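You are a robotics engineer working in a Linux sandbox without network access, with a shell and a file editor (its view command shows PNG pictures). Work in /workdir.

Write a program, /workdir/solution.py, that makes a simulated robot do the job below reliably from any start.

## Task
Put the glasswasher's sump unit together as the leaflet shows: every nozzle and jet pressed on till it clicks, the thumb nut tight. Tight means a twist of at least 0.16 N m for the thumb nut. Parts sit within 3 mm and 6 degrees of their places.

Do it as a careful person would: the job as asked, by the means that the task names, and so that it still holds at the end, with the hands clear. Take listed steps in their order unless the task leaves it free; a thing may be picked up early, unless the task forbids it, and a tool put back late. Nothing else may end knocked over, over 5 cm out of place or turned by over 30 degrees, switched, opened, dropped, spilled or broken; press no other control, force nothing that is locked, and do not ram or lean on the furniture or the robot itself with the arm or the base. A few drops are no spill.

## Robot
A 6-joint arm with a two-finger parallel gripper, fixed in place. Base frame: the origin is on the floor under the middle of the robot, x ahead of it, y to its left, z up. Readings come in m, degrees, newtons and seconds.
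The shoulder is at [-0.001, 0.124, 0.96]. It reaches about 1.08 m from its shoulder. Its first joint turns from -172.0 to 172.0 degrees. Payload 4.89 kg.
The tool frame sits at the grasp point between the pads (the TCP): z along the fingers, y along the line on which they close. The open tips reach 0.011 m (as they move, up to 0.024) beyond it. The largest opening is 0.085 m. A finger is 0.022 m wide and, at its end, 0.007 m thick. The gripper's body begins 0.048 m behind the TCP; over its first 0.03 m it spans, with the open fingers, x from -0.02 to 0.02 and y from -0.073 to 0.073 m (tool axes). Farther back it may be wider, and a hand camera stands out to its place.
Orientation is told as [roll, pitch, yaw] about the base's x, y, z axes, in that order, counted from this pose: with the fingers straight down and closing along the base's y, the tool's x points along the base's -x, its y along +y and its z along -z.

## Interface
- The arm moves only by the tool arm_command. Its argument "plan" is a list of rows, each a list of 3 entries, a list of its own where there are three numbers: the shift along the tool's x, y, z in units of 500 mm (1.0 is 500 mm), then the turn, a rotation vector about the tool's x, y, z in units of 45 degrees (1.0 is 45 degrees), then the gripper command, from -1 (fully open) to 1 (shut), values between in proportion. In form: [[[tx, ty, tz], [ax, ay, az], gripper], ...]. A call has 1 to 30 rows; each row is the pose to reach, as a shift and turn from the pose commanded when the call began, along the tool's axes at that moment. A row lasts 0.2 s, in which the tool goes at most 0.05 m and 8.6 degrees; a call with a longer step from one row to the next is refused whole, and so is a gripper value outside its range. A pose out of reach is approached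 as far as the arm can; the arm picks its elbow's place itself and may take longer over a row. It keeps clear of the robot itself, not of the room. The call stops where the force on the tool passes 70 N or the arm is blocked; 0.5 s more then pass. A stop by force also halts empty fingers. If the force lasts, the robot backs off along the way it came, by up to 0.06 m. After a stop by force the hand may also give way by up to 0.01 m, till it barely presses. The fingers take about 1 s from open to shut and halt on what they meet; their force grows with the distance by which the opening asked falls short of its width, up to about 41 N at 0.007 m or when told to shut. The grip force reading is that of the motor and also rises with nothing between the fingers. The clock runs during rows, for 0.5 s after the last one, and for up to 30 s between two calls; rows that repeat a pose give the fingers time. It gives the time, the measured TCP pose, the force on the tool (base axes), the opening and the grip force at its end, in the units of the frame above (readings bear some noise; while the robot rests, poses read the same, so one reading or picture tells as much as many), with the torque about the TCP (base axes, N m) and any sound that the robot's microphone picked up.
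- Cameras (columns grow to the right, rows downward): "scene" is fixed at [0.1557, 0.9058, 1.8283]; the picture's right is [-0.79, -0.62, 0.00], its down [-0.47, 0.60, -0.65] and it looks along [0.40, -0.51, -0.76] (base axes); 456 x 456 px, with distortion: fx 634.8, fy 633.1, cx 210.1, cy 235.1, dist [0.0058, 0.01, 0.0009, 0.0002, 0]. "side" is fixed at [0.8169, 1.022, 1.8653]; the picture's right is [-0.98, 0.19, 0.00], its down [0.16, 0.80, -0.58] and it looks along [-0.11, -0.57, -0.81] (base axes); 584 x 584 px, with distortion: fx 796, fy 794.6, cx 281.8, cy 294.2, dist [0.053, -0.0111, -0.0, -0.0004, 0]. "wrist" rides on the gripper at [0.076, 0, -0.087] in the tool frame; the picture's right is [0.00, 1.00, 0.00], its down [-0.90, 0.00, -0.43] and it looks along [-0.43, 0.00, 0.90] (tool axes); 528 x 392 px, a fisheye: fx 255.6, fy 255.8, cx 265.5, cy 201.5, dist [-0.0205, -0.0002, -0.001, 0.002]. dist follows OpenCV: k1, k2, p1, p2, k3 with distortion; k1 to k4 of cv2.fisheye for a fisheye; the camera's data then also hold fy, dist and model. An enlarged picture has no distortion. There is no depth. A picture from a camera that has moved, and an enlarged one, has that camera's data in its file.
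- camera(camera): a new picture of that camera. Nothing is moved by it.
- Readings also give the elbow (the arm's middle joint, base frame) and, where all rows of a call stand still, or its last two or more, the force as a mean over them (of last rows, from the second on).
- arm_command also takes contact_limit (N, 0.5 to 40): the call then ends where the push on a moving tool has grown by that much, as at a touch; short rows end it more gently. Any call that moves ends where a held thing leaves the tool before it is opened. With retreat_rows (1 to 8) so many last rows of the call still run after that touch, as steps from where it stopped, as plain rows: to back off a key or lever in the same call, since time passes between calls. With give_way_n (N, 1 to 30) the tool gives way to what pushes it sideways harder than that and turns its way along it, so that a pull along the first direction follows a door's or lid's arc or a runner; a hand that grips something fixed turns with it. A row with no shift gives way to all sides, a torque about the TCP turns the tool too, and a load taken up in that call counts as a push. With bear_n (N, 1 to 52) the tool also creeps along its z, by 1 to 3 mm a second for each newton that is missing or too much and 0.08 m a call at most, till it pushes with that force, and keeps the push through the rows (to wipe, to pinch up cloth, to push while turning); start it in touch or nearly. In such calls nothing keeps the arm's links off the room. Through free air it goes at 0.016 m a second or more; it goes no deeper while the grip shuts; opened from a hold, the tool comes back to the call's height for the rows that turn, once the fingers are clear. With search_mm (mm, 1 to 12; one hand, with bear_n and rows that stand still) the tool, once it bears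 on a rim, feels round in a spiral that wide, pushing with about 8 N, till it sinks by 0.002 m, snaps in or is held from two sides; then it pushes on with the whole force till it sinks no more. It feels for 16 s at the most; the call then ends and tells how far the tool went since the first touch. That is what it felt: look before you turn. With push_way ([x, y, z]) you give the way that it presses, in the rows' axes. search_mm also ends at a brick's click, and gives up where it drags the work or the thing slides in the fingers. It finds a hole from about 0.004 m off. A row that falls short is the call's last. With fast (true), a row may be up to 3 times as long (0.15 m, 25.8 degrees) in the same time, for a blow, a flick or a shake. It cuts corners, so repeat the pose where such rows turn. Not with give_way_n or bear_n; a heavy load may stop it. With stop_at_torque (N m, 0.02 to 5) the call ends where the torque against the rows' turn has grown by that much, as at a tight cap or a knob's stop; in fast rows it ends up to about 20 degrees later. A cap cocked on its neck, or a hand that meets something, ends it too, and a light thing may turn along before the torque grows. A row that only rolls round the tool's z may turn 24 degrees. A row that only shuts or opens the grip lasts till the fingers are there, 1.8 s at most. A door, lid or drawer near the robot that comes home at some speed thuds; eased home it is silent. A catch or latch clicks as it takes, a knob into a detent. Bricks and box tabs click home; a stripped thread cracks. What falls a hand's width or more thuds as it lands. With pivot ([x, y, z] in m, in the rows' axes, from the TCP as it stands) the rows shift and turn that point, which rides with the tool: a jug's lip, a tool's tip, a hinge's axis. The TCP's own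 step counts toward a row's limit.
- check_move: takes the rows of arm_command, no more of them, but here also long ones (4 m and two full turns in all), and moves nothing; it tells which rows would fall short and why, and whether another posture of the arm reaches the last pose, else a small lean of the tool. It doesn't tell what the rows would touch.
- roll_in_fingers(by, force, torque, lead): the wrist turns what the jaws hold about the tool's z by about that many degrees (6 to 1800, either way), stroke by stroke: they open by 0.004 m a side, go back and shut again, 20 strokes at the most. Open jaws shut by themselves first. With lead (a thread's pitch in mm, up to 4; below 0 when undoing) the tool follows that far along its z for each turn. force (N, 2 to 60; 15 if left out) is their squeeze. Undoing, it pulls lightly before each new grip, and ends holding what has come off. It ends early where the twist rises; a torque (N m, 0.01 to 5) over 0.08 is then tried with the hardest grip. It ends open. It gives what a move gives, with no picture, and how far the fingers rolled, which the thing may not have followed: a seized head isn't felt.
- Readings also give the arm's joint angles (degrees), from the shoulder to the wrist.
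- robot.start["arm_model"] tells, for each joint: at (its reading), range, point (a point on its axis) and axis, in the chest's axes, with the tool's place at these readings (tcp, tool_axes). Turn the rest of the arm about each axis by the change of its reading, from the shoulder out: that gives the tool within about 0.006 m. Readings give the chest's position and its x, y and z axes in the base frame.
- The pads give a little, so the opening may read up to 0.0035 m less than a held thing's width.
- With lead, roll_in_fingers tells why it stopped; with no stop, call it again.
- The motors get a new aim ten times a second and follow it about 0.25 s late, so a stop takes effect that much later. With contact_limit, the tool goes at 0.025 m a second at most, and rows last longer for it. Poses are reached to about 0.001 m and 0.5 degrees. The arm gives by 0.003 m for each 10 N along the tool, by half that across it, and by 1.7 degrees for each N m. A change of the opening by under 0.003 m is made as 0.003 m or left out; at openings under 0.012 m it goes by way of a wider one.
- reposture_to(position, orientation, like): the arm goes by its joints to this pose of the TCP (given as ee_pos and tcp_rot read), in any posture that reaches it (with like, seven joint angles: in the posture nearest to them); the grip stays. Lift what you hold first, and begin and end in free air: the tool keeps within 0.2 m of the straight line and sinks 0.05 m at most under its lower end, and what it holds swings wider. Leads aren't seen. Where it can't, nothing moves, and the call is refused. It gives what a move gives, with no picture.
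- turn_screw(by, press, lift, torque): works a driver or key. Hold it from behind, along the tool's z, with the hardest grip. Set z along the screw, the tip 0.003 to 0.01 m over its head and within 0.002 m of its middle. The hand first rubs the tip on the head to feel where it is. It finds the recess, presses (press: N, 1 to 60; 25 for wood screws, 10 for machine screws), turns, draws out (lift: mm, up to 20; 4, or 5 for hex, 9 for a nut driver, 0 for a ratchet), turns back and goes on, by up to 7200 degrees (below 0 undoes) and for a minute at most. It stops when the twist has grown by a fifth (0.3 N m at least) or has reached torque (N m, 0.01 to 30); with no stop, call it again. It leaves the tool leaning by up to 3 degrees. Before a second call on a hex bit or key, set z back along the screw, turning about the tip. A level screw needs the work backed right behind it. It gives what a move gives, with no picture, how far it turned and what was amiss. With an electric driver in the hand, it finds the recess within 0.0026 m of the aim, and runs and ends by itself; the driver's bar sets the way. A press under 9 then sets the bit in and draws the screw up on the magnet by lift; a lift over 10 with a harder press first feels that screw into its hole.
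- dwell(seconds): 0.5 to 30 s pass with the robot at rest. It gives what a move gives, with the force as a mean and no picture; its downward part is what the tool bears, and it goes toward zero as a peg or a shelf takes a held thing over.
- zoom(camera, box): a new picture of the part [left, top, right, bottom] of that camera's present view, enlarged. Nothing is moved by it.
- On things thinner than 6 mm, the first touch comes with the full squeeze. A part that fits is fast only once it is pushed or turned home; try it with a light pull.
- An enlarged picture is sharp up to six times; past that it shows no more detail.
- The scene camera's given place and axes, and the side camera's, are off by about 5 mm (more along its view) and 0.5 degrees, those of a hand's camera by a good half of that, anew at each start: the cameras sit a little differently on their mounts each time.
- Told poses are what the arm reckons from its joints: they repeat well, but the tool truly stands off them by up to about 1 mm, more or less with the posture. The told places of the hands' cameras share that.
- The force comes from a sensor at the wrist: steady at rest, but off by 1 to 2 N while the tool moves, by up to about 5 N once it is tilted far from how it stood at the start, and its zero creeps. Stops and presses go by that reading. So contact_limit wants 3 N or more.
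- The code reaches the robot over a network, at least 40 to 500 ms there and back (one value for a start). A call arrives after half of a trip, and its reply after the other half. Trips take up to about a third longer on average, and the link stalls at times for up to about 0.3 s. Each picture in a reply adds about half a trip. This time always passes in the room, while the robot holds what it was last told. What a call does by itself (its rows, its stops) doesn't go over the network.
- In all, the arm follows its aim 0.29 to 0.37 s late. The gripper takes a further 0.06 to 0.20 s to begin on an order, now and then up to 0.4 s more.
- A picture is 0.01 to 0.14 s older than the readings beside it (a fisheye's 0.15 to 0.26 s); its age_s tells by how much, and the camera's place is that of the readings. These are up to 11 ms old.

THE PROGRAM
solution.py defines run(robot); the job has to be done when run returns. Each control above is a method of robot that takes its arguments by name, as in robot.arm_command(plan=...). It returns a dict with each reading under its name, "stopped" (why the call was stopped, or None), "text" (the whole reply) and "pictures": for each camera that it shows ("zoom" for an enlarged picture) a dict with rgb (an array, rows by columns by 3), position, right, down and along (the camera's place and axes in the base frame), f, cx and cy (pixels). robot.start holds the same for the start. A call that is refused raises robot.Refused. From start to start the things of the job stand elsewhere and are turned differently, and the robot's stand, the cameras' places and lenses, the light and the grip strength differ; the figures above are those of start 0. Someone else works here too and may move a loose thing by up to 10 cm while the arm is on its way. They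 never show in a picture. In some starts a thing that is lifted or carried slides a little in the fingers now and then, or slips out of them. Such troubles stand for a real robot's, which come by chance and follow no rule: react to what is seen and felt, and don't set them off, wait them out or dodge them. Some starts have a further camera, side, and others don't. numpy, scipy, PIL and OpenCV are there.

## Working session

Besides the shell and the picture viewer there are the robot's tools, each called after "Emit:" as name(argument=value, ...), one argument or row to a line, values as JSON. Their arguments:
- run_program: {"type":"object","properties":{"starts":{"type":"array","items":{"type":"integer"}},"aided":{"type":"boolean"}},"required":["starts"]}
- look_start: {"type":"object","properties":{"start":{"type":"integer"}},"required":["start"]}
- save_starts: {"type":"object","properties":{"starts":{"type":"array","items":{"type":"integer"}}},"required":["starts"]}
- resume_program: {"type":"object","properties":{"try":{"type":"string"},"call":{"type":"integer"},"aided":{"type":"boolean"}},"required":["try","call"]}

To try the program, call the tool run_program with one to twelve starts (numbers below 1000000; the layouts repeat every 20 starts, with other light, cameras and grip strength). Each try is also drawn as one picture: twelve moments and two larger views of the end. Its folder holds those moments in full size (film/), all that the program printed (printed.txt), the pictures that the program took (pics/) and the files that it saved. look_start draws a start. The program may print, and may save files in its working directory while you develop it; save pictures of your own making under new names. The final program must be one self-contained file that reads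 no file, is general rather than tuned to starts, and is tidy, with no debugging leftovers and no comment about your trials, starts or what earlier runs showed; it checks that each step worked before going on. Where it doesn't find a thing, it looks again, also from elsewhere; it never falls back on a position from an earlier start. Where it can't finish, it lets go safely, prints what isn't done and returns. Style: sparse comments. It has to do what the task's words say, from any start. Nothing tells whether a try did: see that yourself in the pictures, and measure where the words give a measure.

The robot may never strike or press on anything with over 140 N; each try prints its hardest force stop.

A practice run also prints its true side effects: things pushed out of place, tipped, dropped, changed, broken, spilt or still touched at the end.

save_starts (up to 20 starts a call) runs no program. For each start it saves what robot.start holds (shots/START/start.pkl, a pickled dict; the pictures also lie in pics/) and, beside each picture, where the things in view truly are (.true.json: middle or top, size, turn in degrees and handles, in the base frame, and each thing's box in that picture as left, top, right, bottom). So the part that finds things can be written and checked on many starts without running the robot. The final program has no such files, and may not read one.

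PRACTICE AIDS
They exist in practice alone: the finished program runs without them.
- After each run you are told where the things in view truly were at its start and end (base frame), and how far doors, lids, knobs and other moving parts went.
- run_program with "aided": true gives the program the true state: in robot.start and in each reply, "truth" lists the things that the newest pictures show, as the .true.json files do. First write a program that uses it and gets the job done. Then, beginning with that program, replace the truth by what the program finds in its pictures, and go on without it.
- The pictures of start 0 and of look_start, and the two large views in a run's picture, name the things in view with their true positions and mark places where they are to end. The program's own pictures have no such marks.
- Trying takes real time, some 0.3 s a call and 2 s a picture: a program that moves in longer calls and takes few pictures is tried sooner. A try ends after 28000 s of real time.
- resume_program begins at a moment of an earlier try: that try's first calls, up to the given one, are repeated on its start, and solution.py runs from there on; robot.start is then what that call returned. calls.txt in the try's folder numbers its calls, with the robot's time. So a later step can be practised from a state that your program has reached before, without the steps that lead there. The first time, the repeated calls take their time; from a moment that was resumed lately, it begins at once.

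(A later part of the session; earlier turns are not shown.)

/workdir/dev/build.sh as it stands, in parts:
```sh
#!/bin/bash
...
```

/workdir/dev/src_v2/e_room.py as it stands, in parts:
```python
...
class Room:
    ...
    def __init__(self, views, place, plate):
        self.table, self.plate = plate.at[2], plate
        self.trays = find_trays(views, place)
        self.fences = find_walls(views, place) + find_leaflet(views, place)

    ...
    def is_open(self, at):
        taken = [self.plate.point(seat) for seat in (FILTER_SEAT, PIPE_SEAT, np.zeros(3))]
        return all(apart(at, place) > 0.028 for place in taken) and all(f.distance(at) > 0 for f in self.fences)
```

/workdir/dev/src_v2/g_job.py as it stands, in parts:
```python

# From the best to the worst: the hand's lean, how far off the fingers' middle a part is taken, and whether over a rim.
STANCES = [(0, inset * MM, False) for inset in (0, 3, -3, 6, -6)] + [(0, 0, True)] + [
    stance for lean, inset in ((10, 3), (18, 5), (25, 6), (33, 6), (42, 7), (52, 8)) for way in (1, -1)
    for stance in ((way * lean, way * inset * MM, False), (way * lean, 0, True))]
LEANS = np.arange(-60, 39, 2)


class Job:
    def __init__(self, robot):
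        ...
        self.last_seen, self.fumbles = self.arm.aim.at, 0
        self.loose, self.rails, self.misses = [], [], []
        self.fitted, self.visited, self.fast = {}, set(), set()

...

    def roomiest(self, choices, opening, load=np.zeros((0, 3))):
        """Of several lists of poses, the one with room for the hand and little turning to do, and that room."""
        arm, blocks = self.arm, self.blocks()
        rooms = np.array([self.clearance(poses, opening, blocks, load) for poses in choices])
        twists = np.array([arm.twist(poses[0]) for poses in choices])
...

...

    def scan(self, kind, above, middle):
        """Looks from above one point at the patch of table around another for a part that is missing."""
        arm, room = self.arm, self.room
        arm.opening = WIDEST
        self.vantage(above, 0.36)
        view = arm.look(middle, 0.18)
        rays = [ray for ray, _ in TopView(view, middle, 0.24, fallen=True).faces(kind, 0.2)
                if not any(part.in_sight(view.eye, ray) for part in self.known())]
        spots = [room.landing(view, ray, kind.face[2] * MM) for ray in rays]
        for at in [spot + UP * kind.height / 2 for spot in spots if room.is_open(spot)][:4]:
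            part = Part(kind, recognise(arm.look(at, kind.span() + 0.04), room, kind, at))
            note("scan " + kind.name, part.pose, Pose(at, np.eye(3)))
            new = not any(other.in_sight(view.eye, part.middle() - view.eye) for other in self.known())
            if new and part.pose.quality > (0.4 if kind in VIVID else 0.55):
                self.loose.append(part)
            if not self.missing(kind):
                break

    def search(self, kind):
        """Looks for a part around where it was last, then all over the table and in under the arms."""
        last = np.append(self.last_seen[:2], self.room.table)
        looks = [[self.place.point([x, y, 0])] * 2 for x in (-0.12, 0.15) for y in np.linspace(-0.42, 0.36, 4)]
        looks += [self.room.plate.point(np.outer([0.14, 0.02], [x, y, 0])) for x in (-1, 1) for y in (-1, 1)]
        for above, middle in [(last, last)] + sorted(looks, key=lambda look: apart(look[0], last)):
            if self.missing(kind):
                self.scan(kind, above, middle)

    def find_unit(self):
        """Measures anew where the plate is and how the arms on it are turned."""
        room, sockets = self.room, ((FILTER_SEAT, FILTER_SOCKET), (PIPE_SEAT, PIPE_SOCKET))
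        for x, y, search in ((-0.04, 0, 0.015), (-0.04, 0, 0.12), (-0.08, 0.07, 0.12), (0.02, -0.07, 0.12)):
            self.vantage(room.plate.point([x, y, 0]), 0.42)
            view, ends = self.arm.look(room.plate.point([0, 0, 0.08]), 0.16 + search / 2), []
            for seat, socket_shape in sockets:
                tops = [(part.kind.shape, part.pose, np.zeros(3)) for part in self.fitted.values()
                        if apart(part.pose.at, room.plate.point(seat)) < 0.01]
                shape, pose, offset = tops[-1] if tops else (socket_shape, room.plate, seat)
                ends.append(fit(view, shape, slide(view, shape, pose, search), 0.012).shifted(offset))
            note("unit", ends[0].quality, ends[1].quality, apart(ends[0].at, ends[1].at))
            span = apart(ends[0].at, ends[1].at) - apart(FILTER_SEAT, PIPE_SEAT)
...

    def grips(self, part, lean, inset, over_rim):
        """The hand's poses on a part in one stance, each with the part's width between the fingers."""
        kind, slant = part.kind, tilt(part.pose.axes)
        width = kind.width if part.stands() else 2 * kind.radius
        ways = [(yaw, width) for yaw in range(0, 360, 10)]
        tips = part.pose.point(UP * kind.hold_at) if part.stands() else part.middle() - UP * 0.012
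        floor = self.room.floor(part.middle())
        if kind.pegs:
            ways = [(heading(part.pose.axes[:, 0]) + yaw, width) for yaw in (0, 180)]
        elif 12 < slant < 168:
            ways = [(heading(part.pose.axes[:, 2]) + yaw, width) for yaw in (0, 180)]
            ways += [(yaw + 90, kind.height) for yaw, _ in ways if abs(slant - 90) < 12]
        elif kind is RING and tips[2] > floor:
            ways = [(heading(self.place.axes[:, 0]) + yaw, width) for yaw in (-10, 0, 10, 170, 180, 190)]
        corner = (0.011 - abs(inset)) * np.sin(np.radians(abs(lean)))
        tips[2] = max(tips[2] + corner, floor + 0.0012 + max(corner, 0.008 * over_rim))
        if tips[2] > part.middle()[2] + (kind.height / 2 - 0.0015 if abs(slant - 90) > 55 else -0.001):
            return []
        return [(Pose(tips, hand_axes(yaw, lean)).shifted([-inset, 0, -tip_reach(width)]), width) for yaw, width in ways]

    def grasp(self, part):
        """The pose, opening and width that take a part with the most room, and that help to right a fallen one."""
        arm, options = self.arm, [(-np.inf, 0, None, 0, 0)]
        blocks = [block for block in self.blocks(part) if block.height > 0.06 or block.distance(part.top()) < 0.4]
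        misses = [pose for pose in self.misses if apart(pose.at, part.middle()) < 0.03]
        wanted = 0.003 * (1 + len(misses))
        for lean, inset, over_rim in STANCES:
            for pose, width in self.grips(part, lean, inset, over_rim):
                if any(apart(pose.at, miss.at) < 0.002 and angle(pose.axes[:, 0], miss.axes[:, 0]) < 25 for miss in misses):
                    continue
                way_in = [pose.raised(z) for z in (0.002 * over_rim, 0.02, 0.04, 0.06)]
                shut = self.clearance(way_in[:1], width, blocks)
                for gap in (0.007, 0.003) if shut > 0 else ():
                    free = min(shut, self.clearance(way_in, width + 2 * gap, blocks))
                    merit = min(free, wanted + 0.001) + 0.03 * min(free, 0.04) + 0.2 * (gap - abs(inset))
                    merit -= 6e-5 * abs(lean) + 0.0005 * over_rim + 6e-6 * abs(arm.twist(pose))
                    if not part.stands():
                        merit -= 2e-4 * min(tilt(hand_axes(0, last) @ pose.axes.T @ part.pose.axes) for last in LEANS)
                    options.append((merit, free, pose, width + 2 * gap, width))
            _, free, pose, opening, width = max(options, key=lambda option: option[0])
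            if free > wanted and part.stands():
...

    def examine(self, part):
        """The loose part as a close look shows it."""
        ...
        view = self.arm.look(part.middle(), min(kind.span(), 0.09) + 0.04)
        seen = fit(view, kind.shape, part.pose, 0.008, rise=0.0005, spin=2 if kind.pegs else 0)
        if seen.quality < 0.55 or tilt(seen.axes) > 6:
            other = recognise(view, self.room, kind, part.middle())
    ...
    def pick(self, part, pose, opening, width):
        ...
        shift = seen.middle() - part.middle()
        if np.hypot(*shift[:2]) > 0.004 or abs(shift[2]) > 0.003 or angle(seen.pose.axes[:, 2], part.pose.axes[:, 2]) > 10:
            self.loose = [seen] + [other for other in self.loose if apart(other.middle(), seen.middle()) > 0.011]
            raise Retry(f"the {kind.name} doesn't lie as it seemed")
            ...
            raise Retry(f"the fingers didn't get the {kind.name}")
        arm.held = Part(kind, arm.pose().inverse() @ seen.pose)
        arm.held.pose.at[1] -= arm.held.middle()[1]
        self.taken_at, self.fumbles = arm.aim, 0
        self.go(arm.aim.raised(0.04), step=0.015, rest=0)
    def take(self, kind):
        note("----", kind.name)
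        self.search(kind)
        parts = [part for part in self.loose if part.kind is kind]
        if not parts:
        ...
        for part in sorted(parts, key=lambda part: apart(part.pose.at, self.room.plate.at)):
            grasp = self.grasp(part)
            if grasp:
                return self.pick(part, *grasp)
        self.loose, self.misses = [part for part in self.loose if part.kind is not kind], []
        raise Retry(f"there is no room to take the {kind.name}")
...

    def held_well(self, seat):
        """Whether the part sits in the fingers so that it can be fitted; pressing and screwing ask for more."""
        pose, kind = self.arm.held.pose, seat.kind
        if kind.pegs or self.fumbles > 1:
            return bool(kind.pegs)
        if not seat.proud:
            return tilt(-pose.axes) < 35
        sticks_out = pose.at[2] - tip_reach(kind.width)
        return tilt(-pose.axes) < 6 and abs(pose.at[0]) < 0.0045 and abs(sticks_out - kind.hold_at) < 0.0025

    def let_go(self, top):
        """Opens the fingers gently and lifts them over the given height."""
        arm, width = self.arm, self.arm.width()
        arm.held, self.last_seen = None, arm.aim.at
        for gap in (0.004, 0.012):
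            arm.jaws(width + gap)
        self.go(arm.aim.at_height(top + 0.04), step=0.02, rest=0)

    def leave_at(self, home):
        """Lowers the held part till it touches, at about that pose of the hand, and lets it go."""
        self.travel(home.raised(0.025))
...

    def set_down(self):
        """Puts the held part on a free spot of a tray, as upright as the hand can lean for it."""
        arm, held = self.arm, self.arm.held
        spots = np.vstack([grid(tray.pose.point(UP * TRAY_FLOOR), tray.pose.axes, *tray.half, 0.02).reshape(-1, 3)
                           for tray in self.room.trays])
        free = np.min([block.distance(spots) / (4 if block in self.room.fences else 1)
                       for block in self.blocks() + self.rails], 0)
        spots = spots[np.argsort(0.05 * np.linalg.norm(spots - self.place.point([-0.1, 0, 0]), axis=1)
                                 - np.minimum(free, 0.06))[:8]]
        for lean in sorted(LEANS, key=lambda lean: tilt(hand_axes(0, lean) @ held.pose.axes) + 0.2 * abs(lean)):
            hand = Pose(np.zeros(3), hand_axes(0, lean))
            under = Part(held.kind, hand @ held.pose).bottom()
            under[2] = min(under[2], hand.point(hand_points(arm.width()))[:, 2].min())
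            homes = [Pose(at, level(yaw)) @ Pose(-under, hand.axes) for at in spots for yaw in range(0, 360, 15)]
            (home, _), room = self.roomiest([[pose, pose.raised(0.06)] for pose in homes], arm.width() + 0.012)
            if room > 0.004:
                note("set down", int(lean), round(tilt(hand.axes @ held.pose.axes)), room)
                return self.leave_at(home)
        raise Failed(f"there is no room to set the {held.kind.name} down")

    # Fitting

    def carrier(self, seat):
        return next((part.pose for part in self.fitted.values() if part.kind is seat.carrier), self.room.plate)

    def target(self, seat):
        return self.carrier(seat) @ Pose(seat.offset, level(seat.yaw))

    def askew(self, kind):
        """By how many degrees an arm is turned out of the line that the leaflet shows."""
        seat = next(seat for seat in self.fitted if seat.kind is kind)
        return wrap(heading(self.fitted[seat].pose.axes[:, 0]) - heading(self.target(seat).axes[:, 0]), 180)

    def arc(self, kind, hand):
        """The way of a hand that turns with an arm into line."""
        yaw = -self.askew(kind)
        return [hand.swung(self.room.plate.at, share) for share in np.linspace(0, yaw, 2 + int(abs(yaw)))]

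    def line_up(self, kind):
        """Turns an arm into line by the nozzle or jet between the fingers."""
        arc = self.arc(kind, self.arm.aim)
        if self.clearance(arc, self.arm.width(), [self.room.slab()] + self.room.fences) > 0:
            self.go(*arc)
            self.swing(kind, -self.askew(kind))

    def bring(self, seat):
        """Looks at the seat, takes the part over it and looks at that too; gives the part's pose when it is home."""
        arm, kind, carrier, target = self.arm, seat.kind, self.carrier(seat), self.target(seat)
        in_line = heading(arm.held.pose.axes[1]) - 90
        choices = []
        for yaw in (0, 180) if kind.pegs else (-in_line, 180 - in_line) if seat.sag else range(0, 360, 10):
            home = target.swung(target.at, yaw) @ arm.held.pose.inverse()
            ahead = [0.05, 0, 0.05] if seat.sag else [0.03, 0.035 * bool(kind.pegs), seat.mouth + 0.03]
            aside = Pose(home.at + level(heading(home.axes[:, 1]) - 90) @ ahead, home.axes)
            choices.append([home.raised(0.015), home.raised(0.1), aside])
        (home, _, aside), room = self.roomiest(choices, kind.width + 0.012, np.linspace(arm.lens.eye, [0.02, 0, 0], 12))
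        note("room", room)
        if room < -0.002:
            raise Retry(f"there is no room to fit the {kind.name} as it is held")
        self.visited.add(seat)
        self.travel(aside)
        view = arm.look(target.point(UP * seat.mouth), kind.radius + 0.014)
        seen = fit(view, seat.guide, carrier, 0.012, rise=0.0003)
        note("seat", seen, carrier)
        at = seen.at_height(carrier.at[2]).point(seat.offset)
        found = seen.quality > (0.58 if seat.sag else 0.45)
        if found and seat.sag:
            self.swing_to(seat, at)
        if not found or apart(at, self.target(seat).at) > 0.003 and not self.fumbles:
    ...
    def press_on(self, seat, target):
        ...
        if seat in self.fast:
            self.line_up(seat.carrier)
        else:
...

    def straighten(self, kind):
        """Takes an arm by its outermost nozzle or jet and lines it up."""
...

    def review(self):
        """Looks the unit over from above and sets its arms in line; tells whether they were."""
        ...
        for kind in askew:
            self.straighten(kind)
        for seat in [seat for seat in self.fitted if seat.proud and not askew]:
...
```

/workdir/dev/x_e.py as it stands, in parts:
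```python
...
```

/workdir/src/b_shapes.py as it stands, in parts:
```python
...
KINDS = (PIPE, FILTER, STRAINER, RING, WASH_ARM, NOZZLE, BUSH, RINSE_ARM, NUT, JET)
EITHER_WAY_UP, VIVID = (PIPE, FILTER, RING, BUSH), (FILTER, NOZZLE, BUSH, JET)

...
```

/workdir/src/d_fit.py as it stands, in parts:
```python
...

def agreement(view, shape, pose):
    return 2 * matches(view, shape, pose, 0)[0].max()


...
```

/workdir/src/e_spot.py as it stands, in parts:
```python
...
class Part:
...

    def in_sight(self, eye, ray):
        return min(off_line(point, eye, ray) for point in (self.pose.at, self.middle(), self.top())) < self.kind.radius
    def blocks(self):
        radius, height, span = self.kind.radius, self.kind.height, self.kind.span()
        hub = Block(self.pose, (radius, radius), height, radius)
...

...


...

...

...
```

```bash
cd /workdir/dev && python3 - <<'EOF'
from edit import *
p='/workdir/src/e_spot.py'
sub(p,("    print([round(float(f.quality),2) for f in fits])\n",""),
('''        radius, height, span = self.kind.radius, self.kind.height, self.kind.span()
        hub = Block(self.pose, (radius, radius), height, radius)
        return [hub, Block(self.pose, (span, 0.6 * radius), height - 0.006)] if self.kind.pegs else [hub]
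''','''        radius, bar = self.kind.radius, self.kind.bar
        hub = Block(self.pose, (radius, radius), self.kind.height, radius)
        return [hub, Block(self.pose, (bar.length / 2, bar.width / 2), bar.height)] if bar else [hub]
'''),
('''        span = self.kind.span()
        return self.blocks() if self.stands() else [Block(Pose(self.middle(), np.eye(3)), (span, span), span, span)]
''','''        if self.stands():
            return self.blocks()
        thick, axes = np.hypot(self.kind.radius, self.kind.height / 2), level(heading(self.pose.axes[:, 0]))
        return [Block(Pose(self.middle(), axes), (self.kind.span(), thick), thick, thick)]
'''),
('''def recognise_arm(''','''def hints(view, kind, around, radius):
    """Rays to what might be a fallen part of that kind, each with its score."""
    top = TopView(view, around, radius, fallen=True)
    score = np.maximum(top.faces(kind) - 0.3, top.stripes(kind) if kind.pegs else top.patches(kind))
    return top.peaks(score, 0.15, np.hypot(2 * kind.radius, kind.height) / MM)


def recognise_arm('''))
sub('/workdir/src/d_fit.py',('''def agreement(view, shape, pose):
''','''def agreement(view, shape, pose):
    """A stricter measure of a fit's quality, which heeds the directions of the edges."""
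'''))
sub('/workdir/src/b_shapes.py',("EITHER_WAY_UP, VIVID = (PIPE, FILTER, RING, BUSH), (FILTER, NOZZLE, BUSH, JET)","EITHER_WAY_UP = (PIPE, FILTER, RING, BUSH)"))
p='/workdir/src/g_job.py'
between(p,'# From the best to the worst','class Job','''# From the best to the worst: the hand's lean, how far off the fingers' middle a part is taken, and whether over a rim.
STANCES = [(0, inset * MM, False) for inset in (0, 3, -3, 6, -6, 38, -38)] + [(0, 0, True)] + [
    stance for lean, inset in ((10, 3), (18, 5), (25, 6), (33, 6), (42, 7), (52, 8)) for way in (1, -1)
    for stance in ((way * lean, way * inset * MM, False), (way * lean, 0, True))]
LEANS = np.arange(-60, 39, 2)


''')
sub(p,("self.loose, self.rails, self.misses = [], [], []","self.loose, self.rails, self.misses, self.tried = [], [], [], []"))
between(p,'    def scan(self','    def find_unit','''    def scan(self, kind, above, middle):
        """Looks from above one point at the patch of table around another; gives what might be a missing part."""
        arm, room = self.arm, self.room
        arm.opening = WIDEST
        self.vantage(above, 0.36)
        view = arm.look(middle, 0.18)

        def is_new(at):
            return room.is_open(at) and not any(part.in_sight(view.eye, at - view.eye) for part in self.known())

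        spots = [(room.landing(view, ray, kind.height / 2) + UP * kind.height / 2, score)
                 for ray, score in hints(view, kind, middle, 0.24)]
        for at, score in [(at, score) for at, score in spots if is_new(at)][:3]:
            pose = recognise(arm.look(at, kind.span() + 0.04), room, kind, at)
            part = Part(kind, pose, pose.quality + score - 0.2 * sum(apart(at, old) < 0.03 for old in self.tried))
            note(f"scan {kind.name} {part.score:.2f}", part.pose, Pose(at, np.eye(3)))
            if is_new(part.middle()) and pose.quality > 0.4:
                yield part

    def search(self, kind):
        """Looks for a missing part around where it was last, then all over the table and in under the arms."""
        last, found = np.append(self.last_seen[:2], self.room.table), []
        looks = [[self.place.point([x, y, 0])] * 2 for x in (-0.12, 0.15) for y in np.linspace(-0.42, 0.36, 4)]
        looks += [self.room.plate.point(np.outer([0.14, 0.02], [x, y, 0])) for x in (-1, 1) for y in (-1, 1)]
        looks = [(last, last)] + sorted(looks, key=lambda look: apart(look[0], last))
        for part in (part for look in looks for part in self.scan(kind, *look)):
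            found.append(part)
            if part.score > 1.05:
                break
        if found:
            self.loose.append(max(found, key=lambda part: part.score))
            self.tried.append(self.loose[-1].middle())
        return bool(found)

    def muster(self, kind):
        while self.missing(kind) and self.search(kind):
            pass

''')
sub(p,('''        for kind in KINDS:
            self.search(kind)
''','''        for kind in KINDS:
            self.muster(kind)
'''),('''        note("----", kind.name)
        self.search(kind)
''','''        note("----", kind.name)
        self.muster(kind)
'''))
sub('/workdir/src/e_room.py',("        self.table, self.plate = plate.at[2], plate\n","        self.table, self.plate = plate.at[2], plate\n        self.brink = Block(place.shifted([-1.27, 0, 0]), (1, 3), 3)\n"),
('''        return all(apart(at, place) > 0.028 for place in taken) and all(f.distance(at) > 0 for f in self.fences)
''','''        within = all(bound.distance(at) > 0 for bound in [self.brink, *self.fences])
        return within and all(apart(at, place) > 0.028 for place in taken)
'''))
between(p,'    def grips(self','    def examine','''    def grips(self, part, lean, inset, over_rim):
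        """The hand's poses on a part in one stance, each with the part's width between the fingers."""
        kind, slant = part.kind, tilt(part.pose.axes)
        width = kind.width if part.stands() else kind.height if kind.pegs else 2 * kind.radius
        ways = [(yaw, width) for yaw in range(0, 360, 10)]
        tips = part.pose.point(UP * kind.hold_at)
        if not part.stands():
            tips = part.middle() - UP * (0.002 if kind.pegs else 0.012)
        floor = self.room.floor(part.middle())
        if abs(inset) > 0.03:
            along, inset = part.pose.axes[:, 0] * inset, 0
            ways = [(heading(along), kind.bar.width if part.stands() else kind.bar.height)] if kind.pegs else []
            tips += along
        elif kind.pegs:
            ways = [(heading(part.pose.axes[:, 0]) + yaw, width) for yaw in (0, 180)]
        elif 12 < slant < 168:
            ways = [(heading(part.pose.axes[:, 2]) + yaw, width) for yaw in (0, 180)]
            ways += [(yaw + 90, kind.height) for yaw, _ in ways if abs(slant - 90) < 12]
        elif kind is RING and tips[2] > floor:
            ways = [(heading(self.place.axes[:, 0]) + yaw, width) for yaw in (-10, 0, 10, 170, 180, 190)]
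        corner = (0.011 - abs(inset)) * np.sin(np.radians(abs(lean)))
        tips[2] = max(tips[2] + corner, floor + 0.0012 + max(corner, 0.008 * over_rim))
        if tips[2] > part.middle()[2] + (kind.height / 2 - 0.0015 if abs(slant - 90) > 55 else -0.001):
            return []
        return [(Pose(tips, hand_axes(yaw, lean)).shifted([-inset, 0, -tip_reach(width)]), width) for yaw, width in ways]

    def grasp(self, part):
        """The room, pose, opening and width of the grip that has the most room, and helps to right a fallen part."""
        arm, options = self.arm, [(-np.inf, -np.inf, None, 0, 0)]
        blocks = [block for block in self.blocks(part) if block.height > 0.06 or block.distance(part.top()) < 0.4]
        misses = [pose for pose in self.misses if apart(pose.at, part.middle()) < 0.03 + part.kind.radius]
        wanted = 0.003 * (1 + len(misses))
        gaps = (0.007, 0.003) if part.stands() else (0.012, 0.007, 0.003)
        for lean, inset, over_rim in STANCES:
            for pose, width in self.grips(part, lean, inset, over_rim):
                if any(apart(pose.at, miss.at) < 0.002 and angle(pose.axes[:, 0], miss.axes[:, 0]) < 25 for miss in misses):
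                    continue
                way_in = [pose.raised(z) for z in (0.002 * over_rim, 0.02, 0.04, 0.06)]
                shut = self.clearance(way_in[:1], width, blocks)
                for gap in gaps if shut > 0 else ():
                    free = min(shut, self.clearance(way_in, width + 2 * gap, blocks))
                    merit = min(free, wanted + 0.001) + 0.03 * min(free, 0.04) + 0.2 * (gap - min(abs(inset), 0.01))
                    merit -= 6e-5 * abs(lean) + 0.0005 * over_rim + 6e-6 * abs(arm.twist(pose))
                    if not part.stands():
                        merit -= 2e-4 * min(tilt(hand_axes(0, last) @ pose.axes.T @ part.pose.axes) for last in LEANS)
                    options.append((merit, free, pose, width + 2 * gap, width))
            _, free, pose, opening, width = max(options, key=lambda option: option[0])
            if free > wanted and part.stands():
                break
        note("grasp", *((round(tilt(-pose.axes)), ((pose.inverse() @ part.pose).at * 1000).round().tolist(), free) if pose else ()))
        return free, pose, opening, width

''')
sub(p,('''        seen = fit(view, kind.shape, part.pose, 0.008, rise=0.0005, spin=2 if kind.pegs else 0)
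''','''        if kind.pegs and not part.stands():
            seen = fit(view, kind.flank(), part.pose, 0.008, rise=0.0005, spin=2)
            seen.quality = agreement(view, kind.flank(), seen)
        else:
            seen = fit(view, kind.shape, part.pose, 0.008, rise=0.0005, spin=2 if kind.pegs else 0)
'''),
('''        if np.hypot(*shift[:2]) > 0.004 or abs(shift[2]) > 0.003 or angle(seen.pose.axes[:, 2], part.pose.axes[:, 2]) > 10:
''','''        skew = wrap(angle(seen.pose.axes[:, 2], part.pose.axes[:, 2]), 180 if kind in EITHER_WAY_UP else 360)
        if np.hypot(*shift[:2]) > 0.004 or abs(shift[2]) > 0.003 or abs(skew) > 10:
'''),
('''        arm.held = Part(kind, arm.pose().inverse() @ seen.pose)
        arm.held.pose.at[1] -= arm.held.middle()[1]
''','''        arm.held = Part(kind, arm.pose().inverse() @ seen.pose).squared()
'''),
('''            grasp = self.grasp(part)
            if grasp:
                return self.pick(part, *grasp)
''','''            free, *grip = self.grasp(part)
            if free < 0.001 and self.make_way(part):
                free, *grip = self.grasp(part)
            if free > -np.inf:
                return self.pick(part, *grip)
'''))
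sub('/workdir/src/e_spot.py',('''    def in_sight(self''','''    def squared(self):
        """The part, given in tool axes, as the closing pads centre and align it."""
        axis, middle = self.pose.axes[:, 2], self.middle()
        aligned = unit(axis * ([0, 1, 0] if abs(axis[1]) > 0.7 else [1, 0, 1]))
        return Part(self.kind, self.pose.turned(middle, turn(np.cross(axis, aligned)), middle * [0, -1, 0]))

    def in_sight(self'''))
between(p,'    def held_well','    def leave_at','''    def held_well(self, seat):
        """Whether the part sits in the fingers so that it can be fitted; pressing and screwing ask for more."""
        pose, kind = self.arm.held.pose, seat.kind
        slid = pose.at[2] - tip_reach(kind.width) - kind.hold_at
        if self.fumbles > (4 if kind.pegs else 1):
            return False
        if not seat.proud:
            return tilt(-pose.axes) < 35 and (slid > -0.004 or bool(kind.pegs))
        return tilt(-pose.axes) < 6 and abs(pose.at[0]) < 0.0045 and abs(slid) < 0.0025

    def let_go(self, top):
        """Opens the fingers gently, draws them back and lifts them over the given height."""
        arm, width = self.arm, self.arm.width()
        arm.held, self.last_seen = None, arm.aim.at
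        for gap in (0.004, 0.012):
            arm.jaws(width + gap)
        back = arm.aim.shifted([0, 0, -0.03 if abs(arm.aim.axes[2, 1]) > 0.5 else 0])
        self.go(back, back.at_height(top + 0.04), step=0.02, rest=0)

''')
between(p,'    def set_down','    # Fitting','''    def set_down(self):
        """Puts the held part on a free spot of a tray, as upright as the hand can lean for it."""
        arm, held = self.arm, self.arm.held
        spots = np.vstack([grid(tray.pose.point(UP * TRAY_FLOOR), tray.pose.axes, *tray.half, 0.02).reshape(-1, 3)
                           for tray in self.room.trays])
        free = np.min([block.distance(spots) / (4 if block in self.room.fences else 1)
                       for block in self.blocks() + self.rails], 0)
        far = np.linalg.norm(spots - self.place.point([0 if held.kind.pegs else -0.1, 0, 0]), axis=1)
        spots = spots[np.argsort(0.05 * far - np.minimum(free, 0.06))[:120 if held.kind.pegs else 8]]
        hands = [Pose(np.zeros(3), turn([roll, 0, 0]) @ hand_axes(0, lean))
                 for roll in np.radians([0] + [-48, 48] * bool(held.kind.pegs)) for lean in LEANS]

        def unrest(hand):
            axes = hand.axes @ held.pose.axes
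            return tilt(axes) + 0.2 * tilt(-hand.axes) + 100 * abs(axes[2, 0]) * bool(held.kind.pegs)

        for hand in sorted(hands, key=unrest):
            under = Part(held.kind, hand @ held.pose).bottom()
            under[2] = min(under[2], hand.point(hand_points(arm.width()))[:, 2].min())
            for near in np.split(spots, len(spots) // 8):
                homes = [Pose(at, level(yaw)) @ Pose(-under, hand.axes) for at in near for yaw in range(0, 360, 15)]
                choices = [[pose, pose.raised(0.06)] for pose in homes]
                (home, _), room = self.roomiest(choices, arm.width() + 0.012, self.load())
                if room > 0.004:
                    note("set down", round(tilt(-hand.axes)), round(tilt(hand.axes @ held.pose.axes)), room)
                    return self.leave_at(home)
        raise Failed(f"there is no room to set the {held.kind.name} down")

''')
between(p,'    def askew','    def bring','''    def askew(self, kind):
        """By how many degrees an arm is turned out of the line that the leaflet shows."""
        seat = next(seat for seat in self.fitted if seat.kind is kind)
        return wrap(heading(self.fitted[seat].pose.axes[:, 0]) - heading(self.target(seat).axes[:, 0]), 180)

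    def arc(self, hand, yaw):
        """The way of a hand that turns round the spindle."""
        return [hand.swung(self.room.plate.at, share) for share in np.linspace(0, yaw, 2 + int(abs(yaw)))]

    def lead(self, kind, yaw):
        """Turns an arm by the peg, nozzle or jet between the fingers."""
        arc = self.arc(self.arm.aim, yaw)
        if self.clearance(arc, self.arm.width(), [self.room.slab()] + self.room.fences) > 0:
            self.go(*arc)
            self.swing(kind, yaw)

    def turn_arm(self, kind, yaw):
        """Takes an arm at an outer peg and turns it."""
        arm = self.arm
        ends = [seat for seat in LEAFLET if seat.carrier is kind and abs(seat.offset[0]) > 0.1]
        width = ends[0].kind.width
        arm.opening = width + 0.014
        grips = [self.target(seat) @ Pose(UP * (0.004 + tip_reach(width)), hand_axes(way))
                 for seat in ends for way in (0, 180)]
        others = [block for seat, part in self.fitted.items() if kind not in (seat.kind, seat.carrier)
                  for block in part.blocks()] + self.room.fences
        (grip, *_), _ = self.roomiest([self.arc(grip, yaw) for grip in grips], arm.opening, blocks=others)
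        self.travel(grip.raised(0.03))
        if arm.lower(grip, 3) > 0.002:
            raise Retry("the fingers met something")
        arm.jaws(0)
        self.lead(kind, yaw)
        self.let_go(grip.at[2] - 0.01)

    def make_way(self, part):
        """Turns the arms broadside to a part that has fallen under them; tells whether one was turned."""
        hub, turned = self.room.plate.at, False
        for rotor in [other for other in self.fitted.values() if other.kind.pegs and apart(part.middle(), hub) < 0.2]:
            askew, most = self.askew(rotor.kind), 50 if rotor.kind is WASH_ARM else 90
            wanted = wrap(askew + heading(part.middle() - hub) + 90 - heading(rotor.pose.axes[:, 0]), 180)
            yaw = np.clip(wanted, -most, most) - askew
            if abs(yaw) > 10:
                self.turn_arm(rotor.kind, yaw)
                turned = True
        return turned

''')
between(p,'    def straighten','    def review','')
sub(p,("self.straighten(kind)","self.turn_arm(kind, -self.askew(kind))"),("self.line_up(seat.carrier)","self.lead(seat.carrier, -self.askew(seat.carrier))"),
("    def roomiest(self, choices, opening, load=np.zeros((0, 3))):","    def roomiest(self, choices, opening, load=np.zeros((0, 3)), blocks=None):"),
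("        arm, blocks = self.arm, self.blocks()\n        rooms","        arm, blocks = self.arm, blocks or self.blocks()\n        rooms"))
EOF
cat t_grasp.py; cat t_survey.py; grep -n "def load" -A7 ../src/g_job.py
```

```text
from lib import *
import time
for s in SURVEYS:
    job=offline_job(s); print('==',s,end=''); t0=time.time()
    for seat in LEAFLET:
        L=[p for p in job.loose if p.kind is seat.kind]
        if not L: continue
        p=min(L,key=lambda p:apart(p.pose.at,job.place.at))
        try: pose,o,_=job.grasp(p); tw=round(job.arm.twist(pose)); out=[round(float(x)*1000,1) if isinstance(x,float) else x for x in NOTES[-1][1:]]
        except TypeError as e: out=['FAIL']; tw=None
        rim=min((abs(t.outside(p.pose.at)),t.outside(p.pose.at)) for t in job.room.trays)[1]
        if len(out)<3 or out[0] or abs(out[1][0])>1 or out[2]<3: print(f'  {p.kind.name.split()[-1]} {out} tw{tw} rim{rim*1000:.0f} wall{job.room.fences[0].distance(p.pose.at)*1000:.0f};',end='')
        job.loose.remove(p)
    print(round(time.time()-t0))
from lib import *
import collections,time
ims=[]
for s in SURVEYS:
    tiles,place,plate=survey(s); tr=truth(s%20); t0=time.time()
    room=Room(tiles,place,plate); t1=time.time()
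    parts=[]
    for i,v in enumerate(tiles):
        parts+=spot(v,room,place.point([(-0.07,0.17)[i%2],(i//2-1)*0.35,0.0]),0.28)
    parts=strongest(parts,lambda p:p.pose.at)
    print(s,round(t1-t0,1),round(time.time()-t1,1),[np.round(t.half,3) for t in room.trays],[round(float(f.pose.quality),2) for f in room.fences],' '.join(k.name.split()[-1]+':'+','.join(f'{p.score:.2f}' for p in parts if p.kind is k)+('!!!' if sum(p.kind is k for p in parts)!=k.count else '') for k in KINDS))
    P=grid(place.at,place.axes,0.4,0.65,0.002); M=np.zeros(P.shape,np.uint8)
    for i in (3,1,5,0,4,2):
        v=tiles[i]; m=v.shows(v.project(P)); M[m]=v.colours(P)[m]
    for b in room.fences+room.trays+[room.slab()]+[b for p in parts for b in p.blocks()]:
        M[np.abs(b.distance(P)-0.002)<0.0011]=(255,0,255)
    ims.append(M[::-1,::-1][:340])
cv2.imwrite('dev/a.png',np.vstack([np.hstack(ims[i:i+3]) for i in range(0,12,3)])[...,::-1])
48:    def load(self):
49-        if not self.arm.held:
50-            return np.zeros((0, 3))
51-        hull = [grid(block.pose.point(UP * z), block.pose.axes, *np.add(block.half, 1e-4), min(block.half))
52-                for block in self.arm.held.blocks() for z in (0, block.height)]
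53-        return np.vstack([points.reshape(-1, 3) for points in hull])
54-
55-    def in_reach(self, pose):
```

```bash
cd /workdir && sed -i 's/try: pose,o,_=job.grasp(p)/try: _,pose,o,_=job.grasp(p)/; s/except TypeError/except AttributeError/' dev/t_grasp.py && (python3 dev/t_survey.py | cut -c1-400 | grep -c '!!!' &  python3 dev/t_grasp.py | cut -c1-330; wait); dev/build.sh dev/x_debug.py dev/x_drop.py dev/x_e.py; python3 -m pyflakes solution.py 2>&1 | head
```

```text
== 0  pipe [25, [16.0, 0.0, 45.0], 8.2] tw-29 rim70 wall54;  nozzle [33, [9.0, 0.0, 28.0], 14.1] tw-53 rim54 wall68;  jet [25, [4.0, -0.0, 33.0], 6.5] tw-48 rim53 wall69;3
== 21  pipe [10, [7.0, -0.0, 47.0], 27.3] tw-63 rim-39 wall161;  nozzle [25, [8.0, 0.0, 28.0], 21.1] tw-53 rim53 wall99;  nozzle [18, [6.0, 0.0, 28.0], 17.1] tw-13 rim70 wall65;  jet [10, [4.0, 0.0, 28.0], 8.6] tw-45 rim39 wall148;  jet [18, [6.0, 0.0, 28.0], 4.5] tw-37 rim60 wall62;  jet [33, [9.0, 0.0, 28.0], 3.5] tw-56 rim86 
== 22  pipe [18, [12.0, -0.0, 46.0], 21.3] tw-23 rim60 wall63;  nozzle [10, [-2.0, 0.0, 33.0], 3.5] tw44 rim-12 wall313;  nozzle [10, [4.0, -0.0, 28.0], 18.4] tw-9 rim50 wall74;  jet [10, [-2.0, -0.0, 34.0], 3.5] tw48 rim-10 wall272;  jet [10, [4.0, -0.0, 28.0], 8.3] tw-2 rim66 wall59;4
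== 23  pipe [25, [16.0, -0.0, 45.0], 12.4] tw-49 rim48 wall81;  nozzle [10, [-2.0, 0.0, 33.0], 3.5] tw34 rim-12 wall219;  jet [25, [8.0, 0.0, 28.0], 13.0] tw-45 rim60 wall72;  jet [10, [2.0, -0.0, 34.0], 4.2] tw-13 rim69 wall70;4
== 25  pipe [25, [11.0, -0.0, 48.0], 6.2] tw-54 rim81 wall81;  strainer [25, [19.0, -0.0, 52.0], 6.8] tw-32 rim66 wall58;  nozzle [10, [4.0, 0.0, 28.0], 8.8] tw-48 rim48 wall153;  nozzle [25, [4.0, 0.0, 33.0], 6.5] tw-49 rim54 wall69;  nozzle [10, [4.0, 0.0, 28.0], 26.0] tw-4 rim57 wall105;  jet [18, [3.0, -0.0, 33.0], 4.8] tw-2
== 27  strainer [18, [14.0, -0.0, 53.0], 9.1] tw-29 rim57 wall66;  nozzle [0, [-3.0, 0.0, 26.0], 4.6] tw2 rim47 wall83;  bush [0, [-3.0, 0.0, 27.0], 4.0] tw-19 rim-18 wall770;  jet [10, [4.0, 0.0, 28.0], 8.9] tw0 rim60 wall66;  jet [25, [8.0, 0.0, 28.0], 6.5] tw-29 rim98 wall28;3
== 28  pipe [25, [11.0, -0.0, 48.0], 5.2] tw-44 rim71 wall69;  strainer [25, [19.0, 0.0, 52.0], 36.2] tw3 rim117 wall205;  nozzle [33, [9.0, 0.0, 28.0], 19.6] tw-48 rim93 wall47;  bush [10, [-2.0, 0.0, 33.0], 3.6] tw16 rim-23 wall731;  jet [25, [8.0, 0.0, 28.0], 9.9] tw-34 rim87 wall53;4
== 33  strainer [10, [8.0, 0.0, 53.0], 5.4] tw-6 rim68 wall56;  nozzle [10, [4.0, 0.0, 28.0], 11.8] tw-17 rim74 wall94;  bush [0, [-0.0, 0.0, 33.0], 2.2] tw1 rim-19 wall722;  jet [10, [4.0, 0.0, 28.0], 5.5] tw1 rim68 wall56;4
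== 34  pipe [25, [16.0, 0.0, 45.0], 15.3] tw-46 rim46 wall77;  strainer [25, [14.0, 0.0, 54.0], 3.9] tw-57 rim66 wall84;  jet [10, [2.0, 0.0, 34.0], 2.6] tw-79 rim-13 wall136;3
== 35  strainer [10, [8.0, 0.0, 53.0], 10.3] tw-13 rim63 wall61;  nozzle [25, [8.0, 0.0, 28.0], 9.8] tw-34 rim75 wall47;  jet [0, [-6.0, -0.0, 26.0], 2.9] tw43 rim10 wall222;  jet [25, [8.0, 0.0, 28.0], 17.4] tw-31 rim79 wall44;4
== 37  strainer [10, [5.0, -0.0, 54.0], 3.3] tw-34 rim54 wall72;2
== 39  pipe [25, [16.0, 0.0, 45.0], 18.6] tw-39 rim46 wall76;  nozzle [0, [0.0, 0.0, 34.0], 2.2] tw4 rim-17 wall146;  nozzle [10, [4.0, 0.0, 28.0], 10.9] tw-44 rim90 wall159;  nozzle [10, [4.0, 0.0, 28.0], 27.1] tw-6 rim62 wall90;  jet [25, [8.0, 0.0, 28.0], 4.5] tw-54 rim49 wall72;4
1
python3.13: No module named pyflakes
```

```bash
cd /workdir && python3 dev/t_survey.py | grep '!!!' | cut -c1-420
```

```text
22 2.1 8.6 [array([0.114, 0.15 ]), array([0.114, 0.15 ])] [1.0, 0.88] pipe:2.01 filter:1.96 strainer:1.68 ring:2.04,2.01 arm:2.30 nozzle:1.97,1.89,1.89,1.88 bush:1.96 arm:2.25 nut:1.85 jet:1.91,1.79,1.74!!!
```

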